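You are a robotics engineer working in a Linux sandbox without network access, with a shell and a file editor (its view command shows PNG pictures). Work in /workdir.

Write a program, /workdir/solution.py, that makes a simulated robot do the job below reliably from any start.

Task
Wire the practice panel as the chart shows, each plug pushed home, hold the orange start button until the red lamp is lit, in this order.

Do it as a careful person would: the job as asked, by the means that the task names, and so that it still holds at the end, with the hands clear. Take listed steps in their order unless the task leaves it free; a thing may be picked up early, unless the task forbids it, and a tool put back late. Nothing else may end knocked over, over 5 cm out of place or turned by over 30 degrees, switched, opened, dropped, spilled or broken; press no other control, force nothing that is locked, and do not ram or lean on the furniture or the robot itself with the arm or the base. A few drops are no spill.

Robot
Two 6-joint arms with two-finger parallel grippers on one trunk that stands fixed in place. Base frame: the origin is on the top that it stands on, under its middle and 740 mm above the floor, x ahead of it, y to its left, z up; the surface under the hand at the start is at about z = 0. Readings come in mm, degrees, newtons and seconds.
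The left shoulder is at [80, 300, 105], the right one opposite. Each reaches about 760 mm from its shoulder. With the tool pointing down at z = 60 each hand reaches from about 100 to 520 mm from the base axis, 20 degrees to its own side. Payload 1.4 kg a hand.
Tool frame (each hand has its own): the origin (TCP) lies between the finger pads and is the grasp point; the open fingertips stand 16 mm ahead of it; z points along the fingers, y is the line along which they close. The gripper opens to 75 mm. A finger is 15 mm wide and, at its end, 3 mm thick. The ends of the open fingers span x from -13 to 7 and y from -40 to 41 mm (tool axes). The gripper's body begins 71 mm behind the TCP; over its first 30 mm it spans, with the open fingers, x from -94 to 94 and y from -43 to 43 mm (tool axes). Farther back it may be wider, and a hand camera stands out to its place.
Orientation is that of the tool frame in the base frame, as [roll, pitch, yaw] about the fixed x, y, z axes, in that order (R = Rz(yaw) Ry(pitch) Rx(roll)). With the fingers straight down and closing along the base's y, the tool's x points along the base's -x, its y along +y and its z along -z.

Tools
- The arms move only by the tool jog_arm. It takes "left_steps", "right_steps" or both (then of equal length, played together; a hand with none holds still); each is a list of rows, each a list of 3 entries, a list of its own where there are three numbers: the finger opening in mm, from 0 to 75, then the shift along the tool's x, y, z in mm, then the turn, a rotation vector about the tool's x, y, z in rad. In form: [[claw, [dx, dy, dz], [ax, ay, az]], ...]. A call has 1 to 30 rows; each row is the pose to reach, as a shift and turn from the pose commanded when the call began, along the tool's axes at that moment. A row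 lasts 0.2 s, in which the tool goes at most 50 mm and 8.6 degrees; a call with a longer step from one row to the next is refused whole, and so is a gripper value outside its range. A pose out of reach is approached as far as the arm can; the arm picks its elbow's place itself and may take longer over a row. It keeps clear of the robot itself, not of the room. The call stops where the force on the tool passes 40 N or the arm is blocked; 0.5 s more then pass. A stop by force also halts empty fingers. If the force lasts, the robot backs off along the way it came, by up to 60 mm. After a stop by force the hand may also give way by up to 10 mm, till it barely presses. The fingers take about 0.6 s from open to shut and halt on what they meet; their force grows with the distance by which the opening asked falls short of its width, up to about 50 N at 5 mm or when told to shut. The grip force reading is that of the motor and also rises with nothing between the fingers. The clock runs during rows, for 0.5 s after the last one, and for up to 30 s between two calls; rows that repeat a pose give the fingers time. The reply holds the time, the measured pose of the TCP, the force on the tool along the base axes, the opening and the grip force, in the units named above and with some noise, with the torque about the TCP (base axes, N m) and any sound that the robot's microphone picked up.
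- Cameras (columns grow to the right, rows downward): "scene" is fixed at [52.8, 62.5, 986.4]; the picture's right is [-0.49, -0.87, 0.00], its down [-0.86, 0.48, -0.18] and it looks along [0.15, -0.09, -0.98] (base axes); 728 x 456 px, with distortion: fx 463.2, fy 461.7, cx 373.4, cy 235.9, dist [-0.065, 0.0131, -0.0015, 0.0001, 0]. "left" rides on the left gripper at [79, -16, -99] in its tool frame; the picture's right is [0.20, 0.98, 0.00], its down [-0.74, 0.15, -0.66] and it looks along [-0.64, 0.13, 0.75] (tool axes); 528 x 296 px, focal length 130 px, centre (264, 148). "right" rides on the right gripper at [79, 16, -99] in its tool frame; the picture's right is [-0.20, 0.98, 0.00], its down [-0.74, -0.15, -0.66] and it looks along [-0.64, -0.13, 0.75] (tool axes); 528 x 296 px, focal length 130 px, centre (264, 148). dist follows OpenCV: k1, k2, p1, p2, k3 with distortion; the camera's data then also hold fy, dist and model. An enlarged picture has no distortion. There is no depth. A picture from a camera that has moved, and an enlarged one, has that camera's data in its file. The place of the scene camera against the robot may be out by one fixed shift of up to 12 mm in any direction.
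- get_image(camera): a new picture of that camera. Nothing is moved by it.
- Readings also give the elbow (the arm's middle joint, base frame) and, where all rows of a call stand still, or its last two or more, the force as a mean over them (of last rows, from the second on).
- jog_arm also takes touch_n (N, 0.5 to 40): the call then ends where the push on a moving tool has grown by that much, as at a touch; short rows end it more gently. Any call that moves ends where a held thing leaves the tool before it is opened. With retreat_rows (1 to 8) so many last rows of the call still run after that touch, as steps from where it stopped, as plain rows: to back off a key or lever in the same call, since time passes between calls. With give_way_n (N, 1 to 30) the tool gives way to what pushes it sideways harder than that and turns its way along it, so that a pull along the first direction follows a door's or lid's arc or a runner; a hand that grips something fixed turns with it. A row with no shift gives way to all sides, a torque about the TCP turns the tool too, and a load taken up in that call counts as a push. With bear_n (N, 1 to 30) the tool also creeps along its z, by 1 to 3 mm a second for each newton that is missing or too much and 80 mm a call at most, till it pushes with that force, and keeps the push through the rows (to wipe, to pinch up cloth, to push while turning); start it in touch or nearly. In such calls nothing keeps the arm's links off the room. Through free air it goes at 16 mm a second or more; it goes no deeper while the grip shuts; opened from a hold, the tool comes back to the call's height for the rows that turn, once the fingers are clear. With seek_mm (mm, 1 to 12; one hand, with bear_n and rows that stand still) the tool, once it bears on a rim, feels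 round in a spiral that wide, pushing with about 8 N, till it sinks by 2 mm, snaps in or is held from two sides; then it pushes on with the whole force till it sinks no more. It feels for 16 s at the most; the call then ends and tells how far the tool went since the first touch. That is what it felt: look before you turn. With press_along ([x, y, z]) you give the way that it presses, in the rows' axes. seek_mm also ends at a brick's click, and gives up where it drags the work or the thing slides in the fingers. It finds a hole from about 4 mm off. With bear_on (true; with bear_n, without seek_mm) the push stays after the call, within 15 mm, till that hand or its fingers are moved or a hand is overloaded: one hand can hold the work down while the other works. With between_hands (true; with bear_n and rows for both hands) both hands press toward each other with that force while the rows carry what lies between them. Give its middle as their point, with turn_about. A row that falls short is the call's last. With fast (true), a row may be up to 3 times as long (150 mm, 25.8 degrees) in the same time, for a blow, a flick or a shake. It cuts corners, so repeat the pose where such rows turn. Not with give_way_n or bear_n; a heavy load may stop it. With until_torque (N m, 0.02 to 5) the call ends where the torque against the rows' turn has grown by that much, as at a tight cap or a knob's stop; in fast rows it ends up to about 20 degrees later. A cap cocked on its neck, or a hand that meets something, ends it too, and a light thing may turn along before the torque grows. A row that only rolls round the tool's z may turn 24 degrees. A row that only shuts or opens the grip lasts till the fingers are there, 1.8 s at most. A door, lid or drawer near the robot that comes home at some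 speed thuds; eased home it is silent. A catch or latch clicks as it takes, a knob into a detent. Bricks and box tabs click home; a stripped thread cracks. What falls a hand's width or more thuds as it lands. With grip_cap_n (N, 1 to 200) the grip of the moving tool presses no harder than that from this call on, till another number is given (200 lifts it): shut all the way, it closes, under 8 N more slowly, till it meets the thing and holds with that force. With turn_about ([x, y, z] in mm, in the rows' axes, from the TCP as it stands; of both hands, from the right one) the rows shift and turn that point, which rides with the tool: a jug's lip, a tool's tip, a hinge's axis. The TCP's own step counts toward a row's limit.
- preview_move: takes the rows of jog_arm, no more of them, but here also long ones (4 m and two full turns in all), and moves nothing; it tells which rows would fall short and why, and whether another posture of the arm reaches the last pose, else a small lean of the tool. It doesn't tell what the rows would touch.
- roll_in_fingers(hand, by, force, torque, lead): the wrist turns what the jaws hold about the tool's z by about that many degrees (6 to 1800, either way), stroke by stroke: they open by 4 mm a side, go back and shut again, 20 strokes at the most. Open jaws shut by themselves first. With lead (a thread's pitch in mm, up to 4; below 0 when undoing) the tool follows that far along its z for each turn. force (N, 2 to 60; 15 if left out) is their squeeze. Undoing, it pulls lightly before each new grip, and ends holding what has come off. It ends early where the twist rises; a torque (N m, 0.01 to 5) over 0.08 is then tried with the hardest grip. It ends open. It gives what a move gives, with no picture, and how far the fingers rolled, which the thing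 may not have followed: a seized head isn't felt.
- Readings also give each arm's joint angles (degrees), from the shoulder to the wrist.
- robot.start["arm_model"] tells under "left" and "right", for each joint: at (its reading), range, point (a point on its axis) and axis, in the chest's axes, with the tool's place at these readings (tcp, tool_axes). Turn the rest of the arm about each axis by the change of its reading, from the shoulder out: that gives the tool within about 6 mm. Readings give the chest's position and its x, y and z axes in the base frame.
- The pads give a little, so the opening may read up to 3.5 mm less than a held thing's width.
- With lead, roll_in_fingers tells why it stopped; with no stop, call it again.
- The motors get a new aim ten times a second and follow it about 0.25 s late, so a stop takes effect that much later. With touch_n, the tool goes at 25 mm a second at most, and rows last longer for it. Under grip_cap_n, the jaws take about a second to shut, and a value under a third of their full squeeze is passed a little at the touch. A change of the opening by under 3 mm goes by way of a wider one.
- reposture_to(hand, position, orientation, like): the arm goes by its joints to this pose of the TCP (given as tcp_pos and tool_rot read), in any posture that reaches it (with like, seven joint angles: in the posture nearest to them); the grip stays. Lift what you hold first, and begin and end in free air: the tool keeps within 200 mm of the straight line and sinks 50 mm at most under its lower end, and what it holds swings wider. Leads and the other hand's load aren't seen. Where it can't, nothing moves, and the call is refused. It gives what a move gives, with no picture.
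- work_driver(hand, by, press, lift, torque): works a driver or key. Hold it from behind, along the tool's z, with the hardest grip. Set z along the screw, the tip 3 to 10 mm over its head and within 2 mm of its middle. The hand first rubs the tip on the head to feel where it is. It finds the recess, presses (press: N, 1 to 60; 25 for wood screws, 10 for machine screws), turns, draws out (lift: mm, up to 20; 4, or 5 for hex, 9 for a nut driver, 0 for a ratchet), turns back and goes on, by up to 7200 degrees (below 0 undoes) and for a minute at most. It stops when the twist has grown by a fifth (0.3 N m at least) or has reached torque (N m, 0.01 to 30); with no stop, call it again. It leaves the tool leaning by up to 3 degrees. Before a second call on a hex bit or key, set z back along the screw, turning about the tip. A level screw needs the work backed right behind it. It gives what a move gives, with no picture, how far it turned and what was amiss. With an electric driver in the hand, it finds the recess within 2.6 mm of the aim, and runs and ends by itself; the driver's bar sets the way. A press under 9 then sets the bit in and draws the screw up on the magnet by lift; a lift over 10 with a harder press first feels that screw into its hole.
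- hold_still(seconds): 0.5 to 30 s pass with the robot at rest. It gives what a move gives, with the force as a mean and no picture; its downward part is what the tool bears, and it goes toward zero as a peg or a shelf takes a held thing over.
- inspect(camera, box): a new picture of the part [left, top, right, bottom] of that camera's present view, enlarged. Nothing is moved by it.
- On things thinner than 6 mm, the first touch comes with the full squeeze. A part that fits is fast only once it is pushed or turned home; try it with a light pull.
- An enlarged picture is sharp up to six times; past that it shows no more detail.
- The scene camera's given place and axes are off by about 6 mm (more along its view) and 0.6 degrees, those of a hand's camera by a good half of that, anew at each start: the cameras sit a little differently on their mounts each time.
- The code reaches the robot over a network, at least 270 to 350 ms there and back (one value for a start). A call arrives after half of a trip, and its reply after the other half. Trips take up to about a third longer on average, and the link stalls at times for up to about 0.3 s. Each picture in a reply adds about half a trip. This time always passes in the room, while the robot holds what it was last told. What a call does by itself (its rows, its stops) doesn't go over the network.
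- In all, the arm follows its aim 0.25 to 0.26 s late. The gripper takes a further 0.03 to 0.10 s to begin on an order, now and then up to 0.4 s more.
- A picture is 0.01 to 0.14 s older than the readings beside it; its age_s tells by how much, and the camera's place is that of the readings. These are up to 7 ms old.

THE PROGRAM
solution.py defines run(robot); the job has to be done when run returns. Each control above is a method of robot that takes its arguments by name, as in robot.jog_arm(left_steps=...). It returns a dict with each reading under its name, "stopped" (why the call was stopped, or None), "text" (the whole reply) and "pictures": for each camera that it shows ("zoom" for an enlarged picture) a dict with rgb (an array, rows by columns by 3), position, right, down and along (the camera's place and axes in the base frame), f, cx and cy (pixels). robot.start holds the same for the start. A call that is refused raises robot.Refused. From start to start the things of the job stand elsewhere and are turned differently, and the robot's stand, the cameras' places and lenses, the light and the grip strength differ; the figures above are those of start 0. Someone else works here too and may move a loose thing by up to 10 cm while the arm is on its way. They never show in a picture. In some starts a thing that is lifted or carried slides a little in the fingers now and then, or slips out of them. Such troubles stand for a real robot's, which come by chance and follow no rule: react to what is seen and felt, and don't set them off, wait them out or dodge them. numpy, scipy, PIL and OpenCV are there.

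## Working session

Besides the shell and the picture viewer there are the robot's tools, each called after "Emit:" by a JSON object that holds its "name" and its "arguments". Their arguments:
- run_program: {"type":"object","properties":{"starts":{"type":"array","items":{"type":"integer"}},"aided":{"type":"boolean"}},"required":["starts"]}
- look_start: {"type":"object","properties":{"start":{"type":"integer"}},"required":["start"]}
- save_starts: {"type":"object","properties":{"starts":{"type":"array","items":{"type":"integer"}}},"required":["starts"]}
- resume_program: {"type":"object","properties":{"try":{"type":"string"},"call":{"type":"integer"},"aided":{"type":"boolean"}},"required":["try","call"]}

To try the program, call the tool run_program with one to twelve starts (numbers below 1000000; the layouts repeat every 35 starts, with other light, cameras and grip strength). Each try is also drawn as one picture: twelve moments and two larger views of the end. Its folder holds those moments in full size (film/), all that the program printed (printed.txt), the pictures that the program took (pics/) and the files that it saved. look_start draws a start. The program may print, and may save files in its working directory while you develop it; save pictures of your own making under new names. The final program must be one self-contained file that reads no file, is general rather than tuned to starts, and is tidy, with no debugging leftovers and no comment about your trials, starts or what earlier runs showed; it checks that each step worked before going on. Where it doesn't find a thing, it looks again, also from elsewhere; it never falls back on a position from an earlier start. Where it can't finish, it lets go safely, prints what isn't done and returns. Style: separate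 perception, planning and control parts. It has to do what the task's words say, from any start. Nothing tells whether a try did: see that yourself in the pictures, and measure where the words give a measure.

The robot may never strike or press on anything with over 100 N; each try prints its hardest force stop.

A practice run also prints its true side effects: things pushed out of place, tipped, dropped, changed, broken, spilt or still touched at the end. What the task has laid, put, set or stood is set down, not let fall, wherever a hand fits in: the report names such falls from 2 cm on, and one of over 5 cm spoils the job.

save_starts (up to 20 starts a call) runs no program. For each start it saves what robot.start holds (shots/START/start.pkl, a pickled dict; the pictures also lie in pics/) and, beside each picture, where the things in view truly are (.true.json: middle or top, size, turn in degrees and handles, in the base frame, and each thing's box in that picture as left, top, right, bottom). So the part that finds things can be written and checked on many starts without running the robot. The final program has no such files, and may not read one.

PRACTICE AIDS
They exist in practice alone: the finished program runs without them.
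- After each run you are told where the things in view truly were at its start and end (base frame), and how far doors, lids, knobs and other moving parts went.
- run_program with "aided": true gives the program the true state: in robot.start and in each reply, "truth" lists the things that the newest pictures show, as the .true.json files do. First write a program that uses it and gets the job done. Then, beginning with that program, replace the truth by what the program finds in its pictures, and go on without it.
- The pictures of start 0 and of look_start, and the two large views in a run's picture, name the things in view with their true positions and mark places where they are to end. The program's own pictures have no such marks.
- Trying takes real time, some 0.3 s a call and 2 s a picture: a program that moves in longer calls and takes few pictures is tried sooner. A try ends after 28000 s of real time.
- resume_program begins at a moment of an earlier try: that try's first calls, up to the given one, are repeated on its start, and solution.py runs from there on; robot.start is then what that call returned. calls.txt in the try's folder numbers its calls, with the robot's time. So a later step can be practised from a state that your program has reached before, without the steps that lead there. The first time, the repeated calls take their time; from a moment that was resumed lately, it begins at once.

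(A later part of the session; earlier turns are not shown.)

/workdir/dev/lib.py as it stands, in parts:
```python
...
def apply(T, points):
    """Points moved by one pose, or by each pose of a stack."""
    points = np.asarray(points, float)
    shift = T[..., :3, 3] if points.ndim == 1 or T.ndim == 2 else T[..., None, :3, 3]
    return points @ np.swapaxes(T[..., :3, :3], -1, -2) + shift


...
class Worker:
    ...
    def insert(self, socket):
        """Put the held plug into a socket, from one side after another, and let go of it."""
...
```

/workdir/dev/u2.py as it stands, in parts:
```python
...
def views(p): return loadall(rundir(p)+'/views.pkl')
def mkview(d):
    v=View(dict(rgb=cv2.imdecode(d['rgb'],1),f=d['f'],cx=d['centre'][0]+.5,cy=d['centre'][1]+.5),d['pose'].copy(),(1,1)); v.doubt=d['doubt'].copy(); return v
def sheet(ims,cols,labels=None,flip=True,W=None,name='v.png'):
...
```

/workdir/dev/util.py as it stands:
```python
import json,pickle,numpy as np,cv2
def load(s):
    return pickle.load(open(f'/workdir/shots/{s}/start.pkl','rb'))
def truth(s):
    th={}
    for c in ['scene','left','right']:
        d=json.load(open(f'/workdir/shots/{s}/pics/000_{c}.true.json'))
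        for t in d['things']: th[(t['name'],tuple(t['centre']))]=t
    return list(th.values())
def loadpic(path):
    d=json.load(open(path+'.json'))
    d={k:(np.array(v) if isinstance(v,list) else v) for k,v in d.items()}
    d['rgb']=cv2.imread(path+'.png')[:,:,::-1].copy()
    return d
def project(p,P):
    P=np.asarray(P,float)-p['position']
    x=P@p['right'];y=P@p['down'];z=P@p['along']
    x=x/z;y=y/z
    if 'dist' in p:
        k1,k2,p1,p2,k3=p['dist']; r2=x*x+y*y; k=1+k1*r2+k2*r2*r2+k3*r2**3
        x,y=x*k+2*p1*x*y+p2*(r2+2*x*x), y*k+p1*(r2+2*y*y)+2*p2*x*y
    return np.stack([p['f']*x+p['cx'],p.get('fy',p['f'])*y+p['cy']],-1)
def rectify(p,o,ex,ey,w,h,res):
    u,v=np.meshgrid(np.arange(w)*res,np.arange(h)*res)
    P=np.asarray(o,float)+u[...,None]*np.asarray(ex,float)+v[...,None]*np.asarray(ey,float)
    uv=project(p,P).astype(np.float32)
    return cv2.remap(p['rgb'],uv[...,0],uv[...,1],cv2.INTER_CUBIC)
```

View /workdir/dev/v.png

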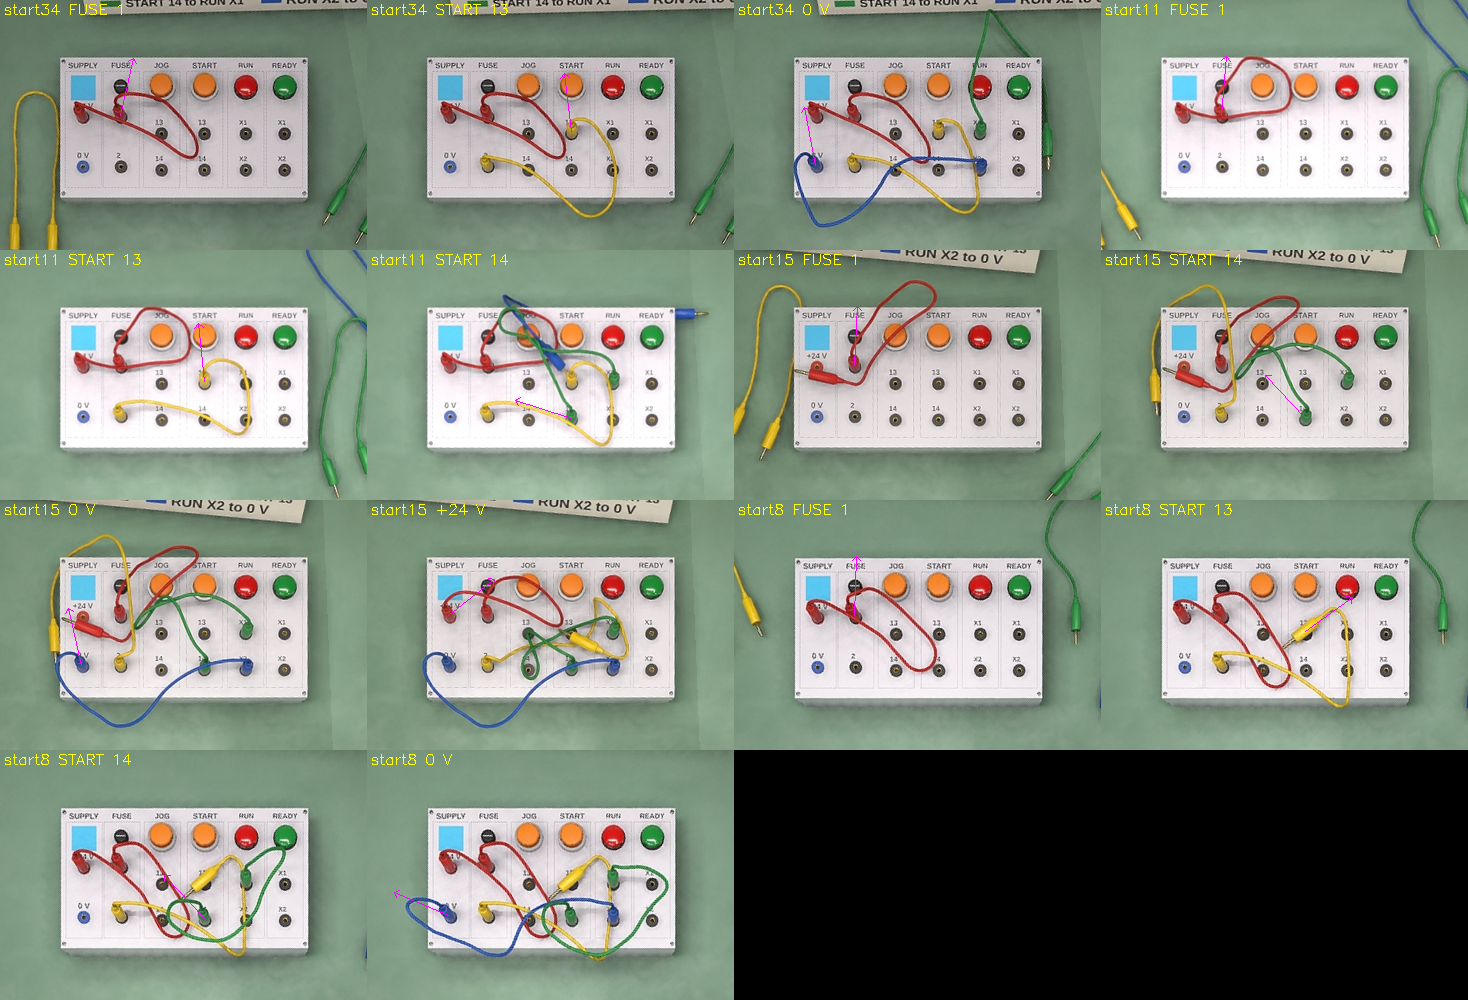

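```bash
cd /workdir && for s in 34 11 15 8; do echo == $s; grep -E "STEP|INSERTED|pivoted" runs/023_start$s/printed.txt | cut -c1-230 | head -26; done
```

```text
== 34
[28 72s] STEP red [[-52, 296, 6, 177, -1], [-50, 344, 6, 177, -1]] true [[-51, 343, 6, 178, 0], [-52, 295, 6, 178, 0]] -> ('left', 'left', '+24 V', [-50, 344], 'cost 4.4 grasp 2.3 angle 67')
[49 120s] pivoted [ 94.8 127.4 123.5] [[102, 127, 97, -179, 85], [57, 213, 6, 146, 0]]
[69 159s] INSERTED +24 V [[12, 122, 63, 151, 89], [61, 211, 6, 114, 0]]
[72 164s] STEP red [[61, 211, 6, 111, 0]] true [[12, 122, 63, 151, 89], [61, 211, 6, 114, 0]] -> ('left', 'left', 'FUSE 1', [61, 211], 'cost 5.3 grasp 5.2 angle 90')
[95 220s] pivoted [ 94.9  86.1 124.1] [[12, 122, 63, 151, 90], [104, 85, 97, -89, 82]]
[133 295s] INSERTED FUSE 1 [[12, 122, 63, 149, 90], [12, 76, 63, -110, 90]]
[136 300s] STEP yellow [[-136, 168, 6, 179, 0], [-135, 217, 6, 178, 0]] true [[-136, 216, 6, 179, 0], [-136, 168, 6, 179, 0]] -> ('left', 'left', 'FUSE 2', [-135, 217], 'cost 2.3 grasp 2.3 angle 66')
[158 348s] pivoted [ 94.   61.8 121.8] [[102, 62, 95, -179, 84], [55, 180, 6, -29, 0]]
[239 494s] INSERTED FUSE 2 [[-48, 76, 63, 179, 90], [83, 193, 6, -87, 0]]
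[242 499s] STEP yellow [[83, 193, 6, 93, 0]] true [[-48, 76, 63, 179, 90], [83, 193, 6, -87, 0]] -> ('left', 'left', 'START 13', [83, 193], 'cost 8.9 grasp 8.9 angle 114')
[263 550s] pivoted [ -77.9 -156.3  116.7] [[-48, 76, 63, 178, 89], [-72, -168, 96, -123, 84]]
[275 578s] pivoted [ 94.7 -63.6 132.6] [[-48, 76, 63, 178, 90], [104, -64, 107, -41, 73]]
[354 721s] INSERTED START 13 [[-48, 76, 63, 177, 90], [-8, -25, 63, -44, 89]]
[357 727s] STEP green [[-89, -189, 6, 150, 1], [-113, -230, 6, 150, 0]] true [[-90, -188, 6, 150, 0], [-114, -230, 6, 150, 0]] -> ('right', 'right', 'RUN X1', [-113, -230], 'cost 3.3 grasp 2.4 angle 66')
[377 771s] pivoted [  92.  -127.6  121.3] [[-16, -167, 6, 12, 0], [101, -128, 95, -180, 89]]
[396 808s] INSERTED RUN X1 [[-16, -163, 6, 4, 0], [-8, -75, 63, -131, 90]]
[399 813s] STEP green [[-15, -163, 6, -177, 0], [-28, -156, 58, -176, -2]] true [[-16, -163, 6, 4, 0], [-8, -75, 63, -131, 90]] -> ('right', 'right', 'START 14', [-28, -156], 'cost 3.6 grasp 3.5 angle 84')
[404 825s] STEP green [[-15, -163, 6, -176, 0]] true [[-16, -163, 6, 4, 0], [-8, -75, 63, -131, 90]] -> None
[407 840s] STEP green [[-17, -162, 6, -179, 1]] true [[-16, -163, 6, 4, 0], [-8, -75, 63, -131, 90]] -> None
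[409 840s] STEP green [[-15, -163, 6, -176, 1]] true [[-16, -163, 6, 4, 0], [-8, -75, 63, -131, 90]] -> None
[412 852s] STEP green [[-9, -166, 4, -177, -3]] true [[-16, -163, 6, 4, 0], [-8, -75, 63, -131, 90]] -> None
[414 852s] STEP green [[-15, -163, 6, -177, 0], [-28, -156, 58, -176, -1]] true [[-16, -163, 6, 4, 0], [-8, -75, 63, -131, 90]] -> ('left', 'left', 'START 14', [-28, -156], 'cost 5.3 grasp 5.2 angle 91')
[417 863s] STEP green [[-16, -164, 5, -176, 0]] true [[-16, -163, 6, 4, 0], [-8, -75, 63, -131, 90]] -> None
[419 863s] STEP blue [[104, -241, 6, 139, 0], [76, -326, 6, 175, -1]] true [[104, -241, 6, 139, 0], [76, -326, 6, 174, 0]] -> ('right', 'right', 'RUN X2', [76, -326], 'cost 8.9 grasp 3.9 angle 91')
[439 906s] pivoted [  94.3 -130.8  126.8] [[112, -233, 8, -135, -4], [102, -130, 102, -167, 86]]
[467 957s] INSERTED RUN X2 [[98, -208, 7, 98, 0], [-52, -75, 64, -127, 90]]
== 11
[29 76s] STEP red [[-78, 356, 6, 143, 0], [-105, 316, 6, 141, 0]] true [[-78, 355, 6, 143, 1], [-106, 316, 6, 142, 1]] -> ('left', 'left', '+24 V', [-78, 356], 'cost 5.1 grasp 2.4 angle 66')
[49 124s] pivoted [ 95.1 126.3 125.4] [[103, 126, 99, -179, 85], [-84, 285, 7, 158, 3]]
[88 200s] INSERTED +24 V [[12, 122, 63, 151, 90], [-84, 285, 7, 159, 3]]
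[91 205s] STEP red [[-84, 285, 6, 137, 0]] true [[12, 122, 63, 151, 90], [-84, 285, 7, 159, 3]] -> ('left', 'left', 'FUSE 1', [-84, 285], 'cost 2.4 grasp 2.3 angle 66')
[113 256s] pivoted [ 93.7  85.2 129.3] [[12, 122, 63, 151, 90], [102, 85, 100, -89, 87]]
[131 292s] INSERTED FUSE 1 [[12, 122, 63, 150, 90], [12, 76, 63, -100, 89]]
[134 297s] STEP yellow [[-109, 198, 6, -150, -1], [-131, 239, 6, -159, 0]] true [[-132, 239, 6, -160, 0], [-110, 197, 6, -149, 0]] -> ('left', 'left', 'FUSE 2', [-131, 239], 'cost 3.3 grasp 2.3 angle 66')
[155 344s] pivoted [ 93.8 105.6 126.1] [[103, 106, 102, -179, 87], [-28, 176, 6, -42, 0]]
[173 382s] INSERTED FUSE 2 [[-48, 76, 63, 131, 89], [-13, 173, 6, -8, 0]]
[176 387s] STEP yellow [[-13, 173, 6, 172, 0]] true [[-48, 76, 63, 131, 89], [-13, 173, 6, -8, 0]] -> ('left', 'left', 'START 13', [-13, 173], 'cost 5.8 grasp 5.8 angle 71')
[198 436s] pivoted [ 96.3  40.2 118.5] [[-48, 76, 63, 131, 90], [104, 41, 91, -43, 75]]
[284 585s] INSERTED START 13 [[-48, 76, 63, 130, 90], [-8, -25, 63, -44, 89]]
[287 591s] STEP green [[-117, -187, 6, -161, 0], [-101, -233, 6, -161, 0]] true [[-117, -187, 6, -161, 0], [-102, -233, 6, -161, 0]] -> ('right', 'right', 'RUN X1', [-101, -233], 'cost 3.4 grasp 2.8 angle 74')
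[308 637s] pivoted [  95.4 -127.4  124. ] [[-45, -172, 7, -155, 0], [101, -126, 96, -180, 79]]
[344 712s] INSERTED RUN X1 [[-52, -176, 7, -170, 5], [-8, -75, 63, -130, 90]]
[347 717s] STEP green [[-51, -176, 6, -166, 0]] true [[-52, -176, 7, -170, 5], [-8, -75, 63, -130, 90]] -> ('right', 'right', 'START 14', [-51, -176], 'cost 5.6 grasp 5.5 angle 70')
[367 761s] pivoted [ 95.5  -1.3 118.8] [[102, -2, 88, 135, 78], [-8, -75, 63, -130, 90]]
[401 834s] INSERTED START 14 [[-52, -25, 63, -145, 90], [-8, -75, 63, -129, 90]]
[404 840s] STEP blue [[93, -165, 6, 92, 0], [16, -9, 58, -141, -2]] true [[13, -9, 70, -109, 40], [93, -173, 6, -77, 0]] -> ('right', 'right', 'RUN X2', [93, -165], 'cost 3.2 grasp 2.8 angle 66')
[424 893s] STEP blue [[102, -201, 6, 51, 0]] true [[9, -23, 61, -145, 16], [102, -201, 6, 51, 0]] -> ('right', 'right', 'RUN X2', [102, -201], 'cost 8.8 grasp 5.9 angle 70')
[445 939s] pivoted [ 95.2   0.2 129.5] [[10, -24, 60, -140, 15], [103, 0, 102, -135, 76]]
[496 1049s] INSERTED RUN X2 [[8, -24, 61, -139, 16], [-52, -75, 66, -55, 90]]
[499 1055s] STEP blue [] true [[8, -24, 61, -139, 16], [-52, -75, 66, -55, 90]] -> None
[513 1108s] STEP blue [[20, -31, 59, 179, 1]] true [[8, -24, 61, -139, 16], [-52, -75, 66, -55, 90]] -> None
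[515 1108s] STEP blue [] true [[8, -24, 61, -139, 16], [-52, -75, 66, -55, 90]] -> None
[563 1275s] STEP blue [] true [[8, -24, 61, -139, 16], [-52, -75, 66, -55, 90]] -> None
== 15
[30 73s] STEP red [[-5, 375, 6, -158, -2], [13, 331, 6, -158, -2]] true [[-6, 375, 6, -158, 0], [12, 330, 6, -158, 0]] -> ('left', 'left', '+24 V', [-5, 375], 'cost 6.2 grasp 2.6 angle 68')
[50 119s] pivoted [ 96.6 128.5 122.3] [[104, 126, 93, -180, 77], [29, 306, 6, -42, 0]]
[158 304s] INSERTED +24 V [[-8, 130, 59, 104, 2], [31, 291, 6, -73, 0]]
[161 311s] STEP red [[31, 291, 6, 107, 0], [-7, 130, 58, 101, 0]] true [[-8, 130, 59, 104, 2], [31, 291, 6, -73, 0]] -> ('left', 'left', 'FUSE 1', [31, 291], 'cost 3.1 grasp 2.9 angle 74')
[181 360s] pivoted [ 94.6 107.4 122.8] [[-1, 127, 59, 96, 0], [102, 106, 96, -45, 85]]
[204 405s] INSERTED FUSE 1 [[1, 123, 60, 61, -3], [12, 76, 63, -55, 89]]
[207 410s] STEP yellow [[-51, 233, 6, 156, 0], [-70, 189, 6, 156, 0]] true [[-52, 233, 6, 157, 0], [-71, 189, 6, 157, 0]] -> ('left', 'left', 'FUSE 2', [-51, 233], 'cost 3.1 grasp 3.1 angle 67')
[229 459s] pivoted [ 94.   62.1 122.4] [[103, 61, 95, -180, 84], [-30, 166, 6, 1, 0]]
[361 689s] INSERTED FUSE 2 [[-48, 76, 63, 82, 90], [-12, 163, 6, 4, 0]]
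[364 695s] STEP yellow [[-11, 163, 6, -177, 1]] true [[-48, 76, 63, 82, 90], [-12, 163, 6, 4, 0]] -> None
[367 707s] STEP yellow [[-13, 165, 9, -177, 0]] true [[-48, 76, 63, 82, 90], [-12, 163, 6, 4, 0]] -> ('left', 'left', 'START 13', [-13, 165], 'cost 16.0 grasp 16.0 angle 105')
[372 718s] STEP yellow [[-10, 163, 6, -177, 0]] true [[-48, 76, 63, 82, 90], [-12, 163, 6, 4, 0]] -> None
[375 734s] STEP yellow [[-13, 164, 9, -175, 1]] true [[-48, 76, 63, 82, 90], [-12, 163, 6, 4, 0]] -> ('left', 'left', 'START 13', [-13, 164], 'cost 24.3 grasp 16.3 angle 104')
[380 744s] STEP yellow [[-11, 163, 6, -178, 1]] true [[-48, 76, 63, 82, 90], [-12, 163, 6, 4, 0]] -> None
[383 756s] STEP yellow [[-13, 165, 8, -177, 0]] true [[-48, 76, 63, 82, 90], [-12, 163, 6, 4, 0]] -> ('left', 'left', 'START 13', [-13, 165], 'cost 25.5 grasp 9.5 angle 68')
[388 766s] STEP yellow [[-11, 163, 6, -176, 0]] true [[-48, 76, 63, 82, 90], [-12, 163, 6, 4, 0]] -> None
[391 779s] STEP yellow [[-13, 165, 9, -177, 0]] true [[-48, 76, 63, 82, 90], [-12, 163, 6, 4, 0]] -> ('left', 'left', 'START 13', [-13, 165], 'cost 40.0 grasp 16.0 angle 105')
[408 815s] STEP green [[-129, -177, 6, 140, 0], [-160, -214, 6, 141, -1]] true [[-130, -177, 6, 140, 0], [-161, -213, 6, 140, 0]] -> ('right', 'right', 'RUN X1', [-160, -214], 'cost 3.9 grasp 2.5 angle 67')
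[430 863s] pivoted [  94.9 -127.1  127.4] [[38, -164, 6, 97, 0], [103, -125, 102, 179, 86]]
[453 909s] INSERTED RUN X1 [[48, -187, 6, 120, 0], [-8, -75, 63, -142, 89]]
[456 914s] STEP green [[48, -187, 6, -136, 0]] true [[48, -187, 6, 120, 0], [-8, -75, 63, -142, 89]] -> ('right', 'right', 'START 14', [48, -187], 'cost 9.7 grasp 9.7 angle 114')
[473 955s] STEP green [[-66, -217, 6, -166, 0]] true [[-67, -217, 6, 17, 0], [-8, -75, 63, -142, 90]] -> ('right', 'right', 'START 14', [-66, -217], 'cost 2.9 grasp 2.9 angle 74')
[493 1000s] pivoted [  94.2 -128.7  121.5] [[102, -127, 95, 90, 83], [-8, -75, 63, -142, 90]]
[511 1041s] INSERTED START 14 [[-52, -25, 63, 139, 89], [-8, -75, 63, -142, 90]]
[514 1046s] STEP blue [[-89, -362, 6, -176, 0], [-93, -317, 6, 177, -1]] true [[-93, -317, 6, 177, 0], [-90, -361, 6, -176, 0]] -> ('right', 'right', 'RUN X2', [-89, -362], 'cost 7.2 grasp 2.8 angle 74')
[536 1094s] pivoted [  93.3 -124.5  121.4] [[42, -213, 6, 34, 0], [102, -122, 96, 179, 89]]
== 8
[29 73s] STEP red [[-12, 368, 6, -169, -2], [-3, 321, 6, -169, -2]] true [[-13, 368, 6, -169, 0], [-4, 321, 6, -169, 0]] -> ('left', 'left', '+24 V', [-12, 368], 'cost 5.6 grasp 2.6 angle 68')
[52 124s] pivoted [ 95.  126.5 124.9] [[103, 123, 97, -180, 81], [20, 307, 6, -90, 1]]
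[205 387s] STEP red [[76, 210, 6, -108, 2], [21, 299, 6, 112, 0]] true [[73, 207, 11, -139, 22], [21, 299, 6, 112, 0]] -> ('left', 'left', '+24 V', [21, 299], 'cost 3.4 grasp 2.4 angle 66')
[226 439s] pivoted [ 95.2 125.8 123. ] [[86, 203, 7, 161, 6], [104, 124, 99, -180, 77]]
[334 617s] pivoted [ 96.1 124.7 127.4] [[82, 193, 7, 149, 6], [106, 122, 105, -179, 75]]
[410 764s] STEP red [[-77, 216, 6, -158, -1], [82, 180, 6, -177, -1]] true [[81, 180, 6, 4, 0], [-79, 215, 7, 22, 0]] -> ('left', 'left', '+24 V', [-77, 216], 'cost 2.7 grasp 2.4 angle 67')
[413 782s] STEP red [[-80, 214, 5, -158, 1]] true [[81, 180, 6, 4, 0], [-79, 215, 7, 22, 0]] -> ('left', 'left', '+24 V', [-80, 214], 'cost 3.0 grasp 2.2 angle 65')
[436 828s] pivoted [ 94.8 125.  125.9] [[79, 178, 7, 94, 5], [103, 123, 99, 74, 86]]
[481 913s] INSERTED +24 V [[76, 176, 8, 110, 12], [12, 122, 63, 36, 89]]
[484 918s] STEP red [[78, 176, 6, -179, 1]] true [[76, 176, 8, 110, 12], [12, 122, 63, 36, 89]] -> ('left', 'left', 'FUSE 1', [78, 176], 'cost 3.5 grasp 3.3 angle 81')
[533 1087s] STEP red [[78, 176, 6, -179, 1]] true [[76, 176, 8, 110, 12], [12, 122, 63, 36, 89]] -> ('left', 'left', 'FUSE 1', [78, 176], 'cost 3.5 grasp 3.3 angle 81')
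[557 1134s] pivoted [ 96.5  83.4 124.3] [[105, 81, 96, 91, 80], [12, 122, 63, 36, 90]]
[595 1204s] INSERTED FUSE 1 [[12, 76, 63, 82, 90], [12, 122, 63, 35, 90]]
[598 1209s] STEP yellow [[30, 215, 6, -158, -1], [7, 257, 6, -157, 1]] true [[6, 257, 6, -155, 0], [29, 215, 6, -157, 0]] -> ('left', 'left', 'FUSE 2', [7, 257], 'cost 4.8 grasp 2.3 angle 65')
[620 1257s] pivoted [ 97.7  43.4 123.8] [[104, 41, 97, -179, 81], [48, 188, 6, 137, 0]]
[666 1340s] INSERTED FUSE 2 [[-48, 76, 63, 130, 89], [74, 200, 6, -78, 0]]
[669 1345s] STEP yellow [[74, 200, 6, 101, 0]] true [[-48, 76, 63, 130, 89], [74, 200, 6, -78, 0]] -> ('left', 'left', 'START 13', [74, 200], 'cost 8.8 grasp 8.8 angle 114')
[690 1394s] pivoted [ -77.9 -158.3  119.9] [[-48, 76, 63, 129, 90], [-76, -169, 97, -122, 85]]
[701 1420s] pivoted [ 97.6 -64.  128.6] [[-48, 76, 63, 129, 90], [105, -67, 103, -42, 74]]
[746 1501s] INSERTED START 13 [[-48, 76, 63, 129, 90], [-11, -18, 61, -51, 0]]
[749 1506s] STEP green [[22, -244, 6, 180, -1], [21, -196, 6, -180, 1]] true [[20, -196, 6, -180, 0], [20, -244, 6, -180, 0]] -> ('right', 'right', 'RUN X1', [22, -244], 'cost 3.7 grasp 2.9 angle 75')
[770 1550s] pivoted [  95.6 -125.5  125.8] [[20, -183, 7, 107, 7], [104, -123, 97, 179, 81]]
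[897 1762s] INSERTED RUN X1 [[22, -187, 6, 117, 2], [-8, -75, 66, 170, 90]]
[900 1766s] STEP green [[23, -187, 6, -149, 0]] true [[22, -187, 6, 117, 2], [-8, -75, 66, 170, 90]] -> ('right', 'right', 'START 14', [23, -187], 'cost 9.5 grasp 9.4 angle 83')
[919 1809s] pivoted [  93.7 -126.4  125.5] [[102, -124, 98, 90, 79], [-8, -75, 66, 170, 89]]
[963 1894s] INSERTED START 14 [[-52, -25, 63, 139, 90], [-8, -75, 66, 170, 90]]
```

```bash
cd /workdir && sed -n '/^\[439 /,/^\[470 /p' runs/023_start34/printed.txt | cut -c1-200; tail -22 runs/023_start34/printed.txt | cut -c1-200; python - <<'E'
import sys; sys.path.insert(0,'/workdir/dev')
from u2 import *
V=views('023_start34')
for d in V:
    if d['n']>=455 and d['true']['blue']:
        z=[round(float(apply(p,[0,0,-8.])[2]),1) for p in d['true']['blue']]
        print(d['n'],z,end='; ')
E
```

```text
[439 906s]   held ang 38.5 back 23.0 sunk -0.0 b0.82 p0.76 prior 38.3 gap 11.3
[439 906s] pivoted [  94.3 -130.8  126.8] [[112, -233, 8, -135, -4], [102, -130, 102, -167, 86]]
[441 911s]   socket off [ 1.8  1.2 33.6] lean 0.7 ang 38.3 back 22.8 sunk -0.2 b0.81 p0.43 | along -2.0 truelean 3
[443 914s]   socket off [0.2 0.4 6.9] lean 0.1 ang 38.3 back 23.1 sunk 0.1 b0.91 p0.33 | along -1.4 truelean 4
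[447 919s]   socket off [1.  1.6 4.4] lean 0.3 ang 38.3 back 23.1 sunk 0.1 b0.85 p0.43 | along -2.0 truelean 3
[451 924s]   socket off [-0.9 -1.4  0.5] lean 0.5 ang 38.3 back 22.7 sunk -0.5 b0.85 p0.33 | along -2.8 truelean 4
[455 929s]   socket off [1.1 1.  5.7] lean 0.1 ang 38.4 back 23.1 sunk 0.1 b0.85 p0.62 | along -1.7 truelean 4
[459 934s]   socket off [ 0.7 -0.4  5.6] lean 0.2 ang 38.4 back 23.1 sunk 0.1 b0.91 p0.57 | along -2.2 truelean 3
[460 939s]   press: lead [4.5 6.7 9.4] at [-58.3 -79.9  97.2] F [-0.3 -0.9  4.6]
[461 939s]   socket off [-0.1  0.3 -5.5] lean 0.1 ang 38.2 back 23.1 sunk 0.1 b0.94 p0.38 | along -1.6 truelean 4
[462 944s]   press: lead [27.6 39.2 41.5] at [-58.5 -82.1  86.4] F [-0.8 -1.7 15. ]
[463 948s]   ! ['heard: snap']
[463 948s]   press: lead [47.1 65.7 54.2] at [-60.7 -85.   79.6] F [-0.9 -1.8 18.6]
[464 952s]   press: lead [0.2 0.3 0.2] at [-56.5 -81.1  87.9] F [-0.7 -1.5  2.6]
[465 952s]   socket off [ -0.2   0.3 -16.1] lean 0.2 ang 38.3 back 23.4 sunk 0.5 b0.83 p0.05 | along -1.5 truelean 4
[467 957s] INSERTED RUN X2 [[98, -208, 7, 98, 0], [-52, -75, 64, -127, 90]]
[470 963s] STEP blue [[98, -208, 6, -83, 0]] true [[98, -208, 7, 98, 0], [-52, -75, 64, -127, 90]] -> ('right', 'right', '0 V', [98, -208], 'cost 8.8 grasp 5.7 angle 90')
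[583 1241s] STEP green [[-10, -167, 4, -179, -2]] true [[-16, -164, 6, 2, 0], [-8, -75, 63, -131, 90]] -> ('right', 'right', 'START 14', [-10, -167], 'cost 40.9 grasp 8.7 angle 70')
[585 1245s]   lying [-17, -163, 6, -177, 1] others 0 true [[-16, -164, 6, 2, 0], [-8, -75, 63, -131, 90]]
[585 1245s]   (raise) the right hand cannot take the green plug where it lies
Setback: the right hand cannot take the green plug where it lies.
[588 1251s] STEP green [[-15, -164, 6, -178, -1], [-28, -157, 58, -178, -1]] true [[-16, -164, 6, 2, 0], [-8, -75, 63, -131, 90]] -> ('left', 'left', 'START 14', [-28, -157], 'cost 5.7 grasp 5.6 angle
[588 1251s] HANDSEARCH green
[591 1260s] STEP green [[-15, -164, 5, -178, 0]] true [[-16, -164, 6, 2, 0], [-8, -75, 63, -131, 90]] -> None
[591 1260s]   (raise) no green plug lies where a hand can take it
Setback: no green plug lies where a hand can take it.
[593 1260s] STEP green [[-15, -164, 6, -178, 0], [-28, -157, 58, -179, -1]] true [[-16, -164, 6, 2, 0], [-8, -75, 63, -131, 90]] -> ('left', 'left', 'START 14', [-28, -157], 'cost 5.7 grasp 5.7 angle 
[593 1260s] HANDSEARCH green
[596 1274s] STEP green [[-16, -164, 8, 179, 1]] true [[-16, -164, 6, 2, 0], [-8, -75, 63, -131, 90]] -> None
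[596 1274s]   (raise) no green plug lies where a hand can take it
Setback: no green plug lies where a hand can take it.
[598 1274s] STEP green [[-15, -164, 6, -178, 0]] true [[-16, -164, 6, 2, 0], [-8, -75, 63, -131, 90]] -> None
[598 1274s] HANDSEARCH green
[601 1286s] STEP green [[-8, -167, 4, -179, -1]] true [[-16, -164, 6, 2, 0], [-8, -75, 63, -131, 90]] -> ('right', 'right', 'START 14', [-8, -167], 'cost 49.3 grasp 9.1 angle 69')
[603 1291s]   lying [-17, -163, 6, -178, 1] others 0 true [[-16, -164, 6, 2, 0], [-8, -75, 63, -131, 90]]
[603 1291s]   (raise) the right hand cannot take the green plug where it lies
Setback: the right hand cannot take the green plug where it lies.
Not done: green plug in START 14, start button held until the red lamp is lit.
[604 1296s] cpu 115.0 wall 2397.0
455 [7.0, 85.0]; 459 [7.0, 85.0]; 461 [7.0, 74.0]; 465 [7.0, 64.0]; 469 [7.0, 64.0]; 470 [7.0, 64.0]; 472 [7.0, 64.0]; 474 [6.0, 64.0]; 481 [47.0, 64.0]; 493 [89.0, 64.0]; 495 [112.0, 64.0]; 499 [86.0, 64.0]; 503 [80.0, 64.0]; 507 [84.0, 64.0]; 509 [72.0, 64.0]; 512 [63.0, 64.0]; 517 [63.0, 65.0]; 518 [63.0, 65.0]; 520 [63.0, 65.0]; 522 [63.0, 65.0]; 523 [63.0, 65.0]; 525 [63.0, 65.0]; 528 [63.0, 65.0]; 530 [63.0, 65.0]; 531 [63.0, 65.0]; 533 [63.0, 65.0]; 535 [63.0, 65.0]; 536 [63.0, 65.0]; 538 [63.0, 65.0]; 540 [63.0, 65.0]; 541 [63.0, 65.0]; 543 [63.0, 65.0]; 546 [63.0, 65.0]; 548 [63.0, 65.0]; 549 [63.0, 65.0]; 551 [63.0, 65.0]; 553 [63.0, 65.0]; 554 [63.0, 65.0]; 556 [63.0, 65.0]; 558 [63.0, 65.0]; 559 [63.0, 65.0]; 561 [63.0, 65.0]; 564 [63.0, 65.0]; 566 [63.0, 65.0]; 567 [63.0, 65.0]; 569 [63.0, 65.0]; 571 [63.0, 65.0]; 572 [63.0, 65.0]; 574 [63.0, 65.0]; 577 [63.0, 65.0]; 579 [63.0, 65.0]; 580 [63.0, 65.0]; 582 [63.0, 65.0]; 585 [63.0, 65.0]; 587 [63.0, 65.0]; 588 [63.0, 65.0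]; 590 [63.0, 65.0]; 592 [63.0, 65.0]; 593 [63.0, 65.0]; 595 [63.0, 65.0]; 597 [63.0, 65.0]; 598 [63.0, 65.0]; 600 [63.0, 65.0]; 603 [63.0, 65.0]; 
```

```bash
cd /workdir/dev && python - <<'E'
from u2 import *
ims=[];lab=[]
for run,a,b in (('023_start34',440,468),('023_start11',446,497)):
    V=[d for d in views(run) if a<=d['n']<=b and d['kind']=='sight_socket']
    V=V if len(V)<=9 else [V[int(i)] for i in np.linspace(0,len(V)-1,9)]
    while len(V)<9: V.append(V[-1])
    ims+=[mkview(d).rgb for d in V]; lab+=['%s %d'%(run[4:],d['n']) for d in V]
sheet(ims,3,lab,W=480)
E
```

```text
(no output)
```

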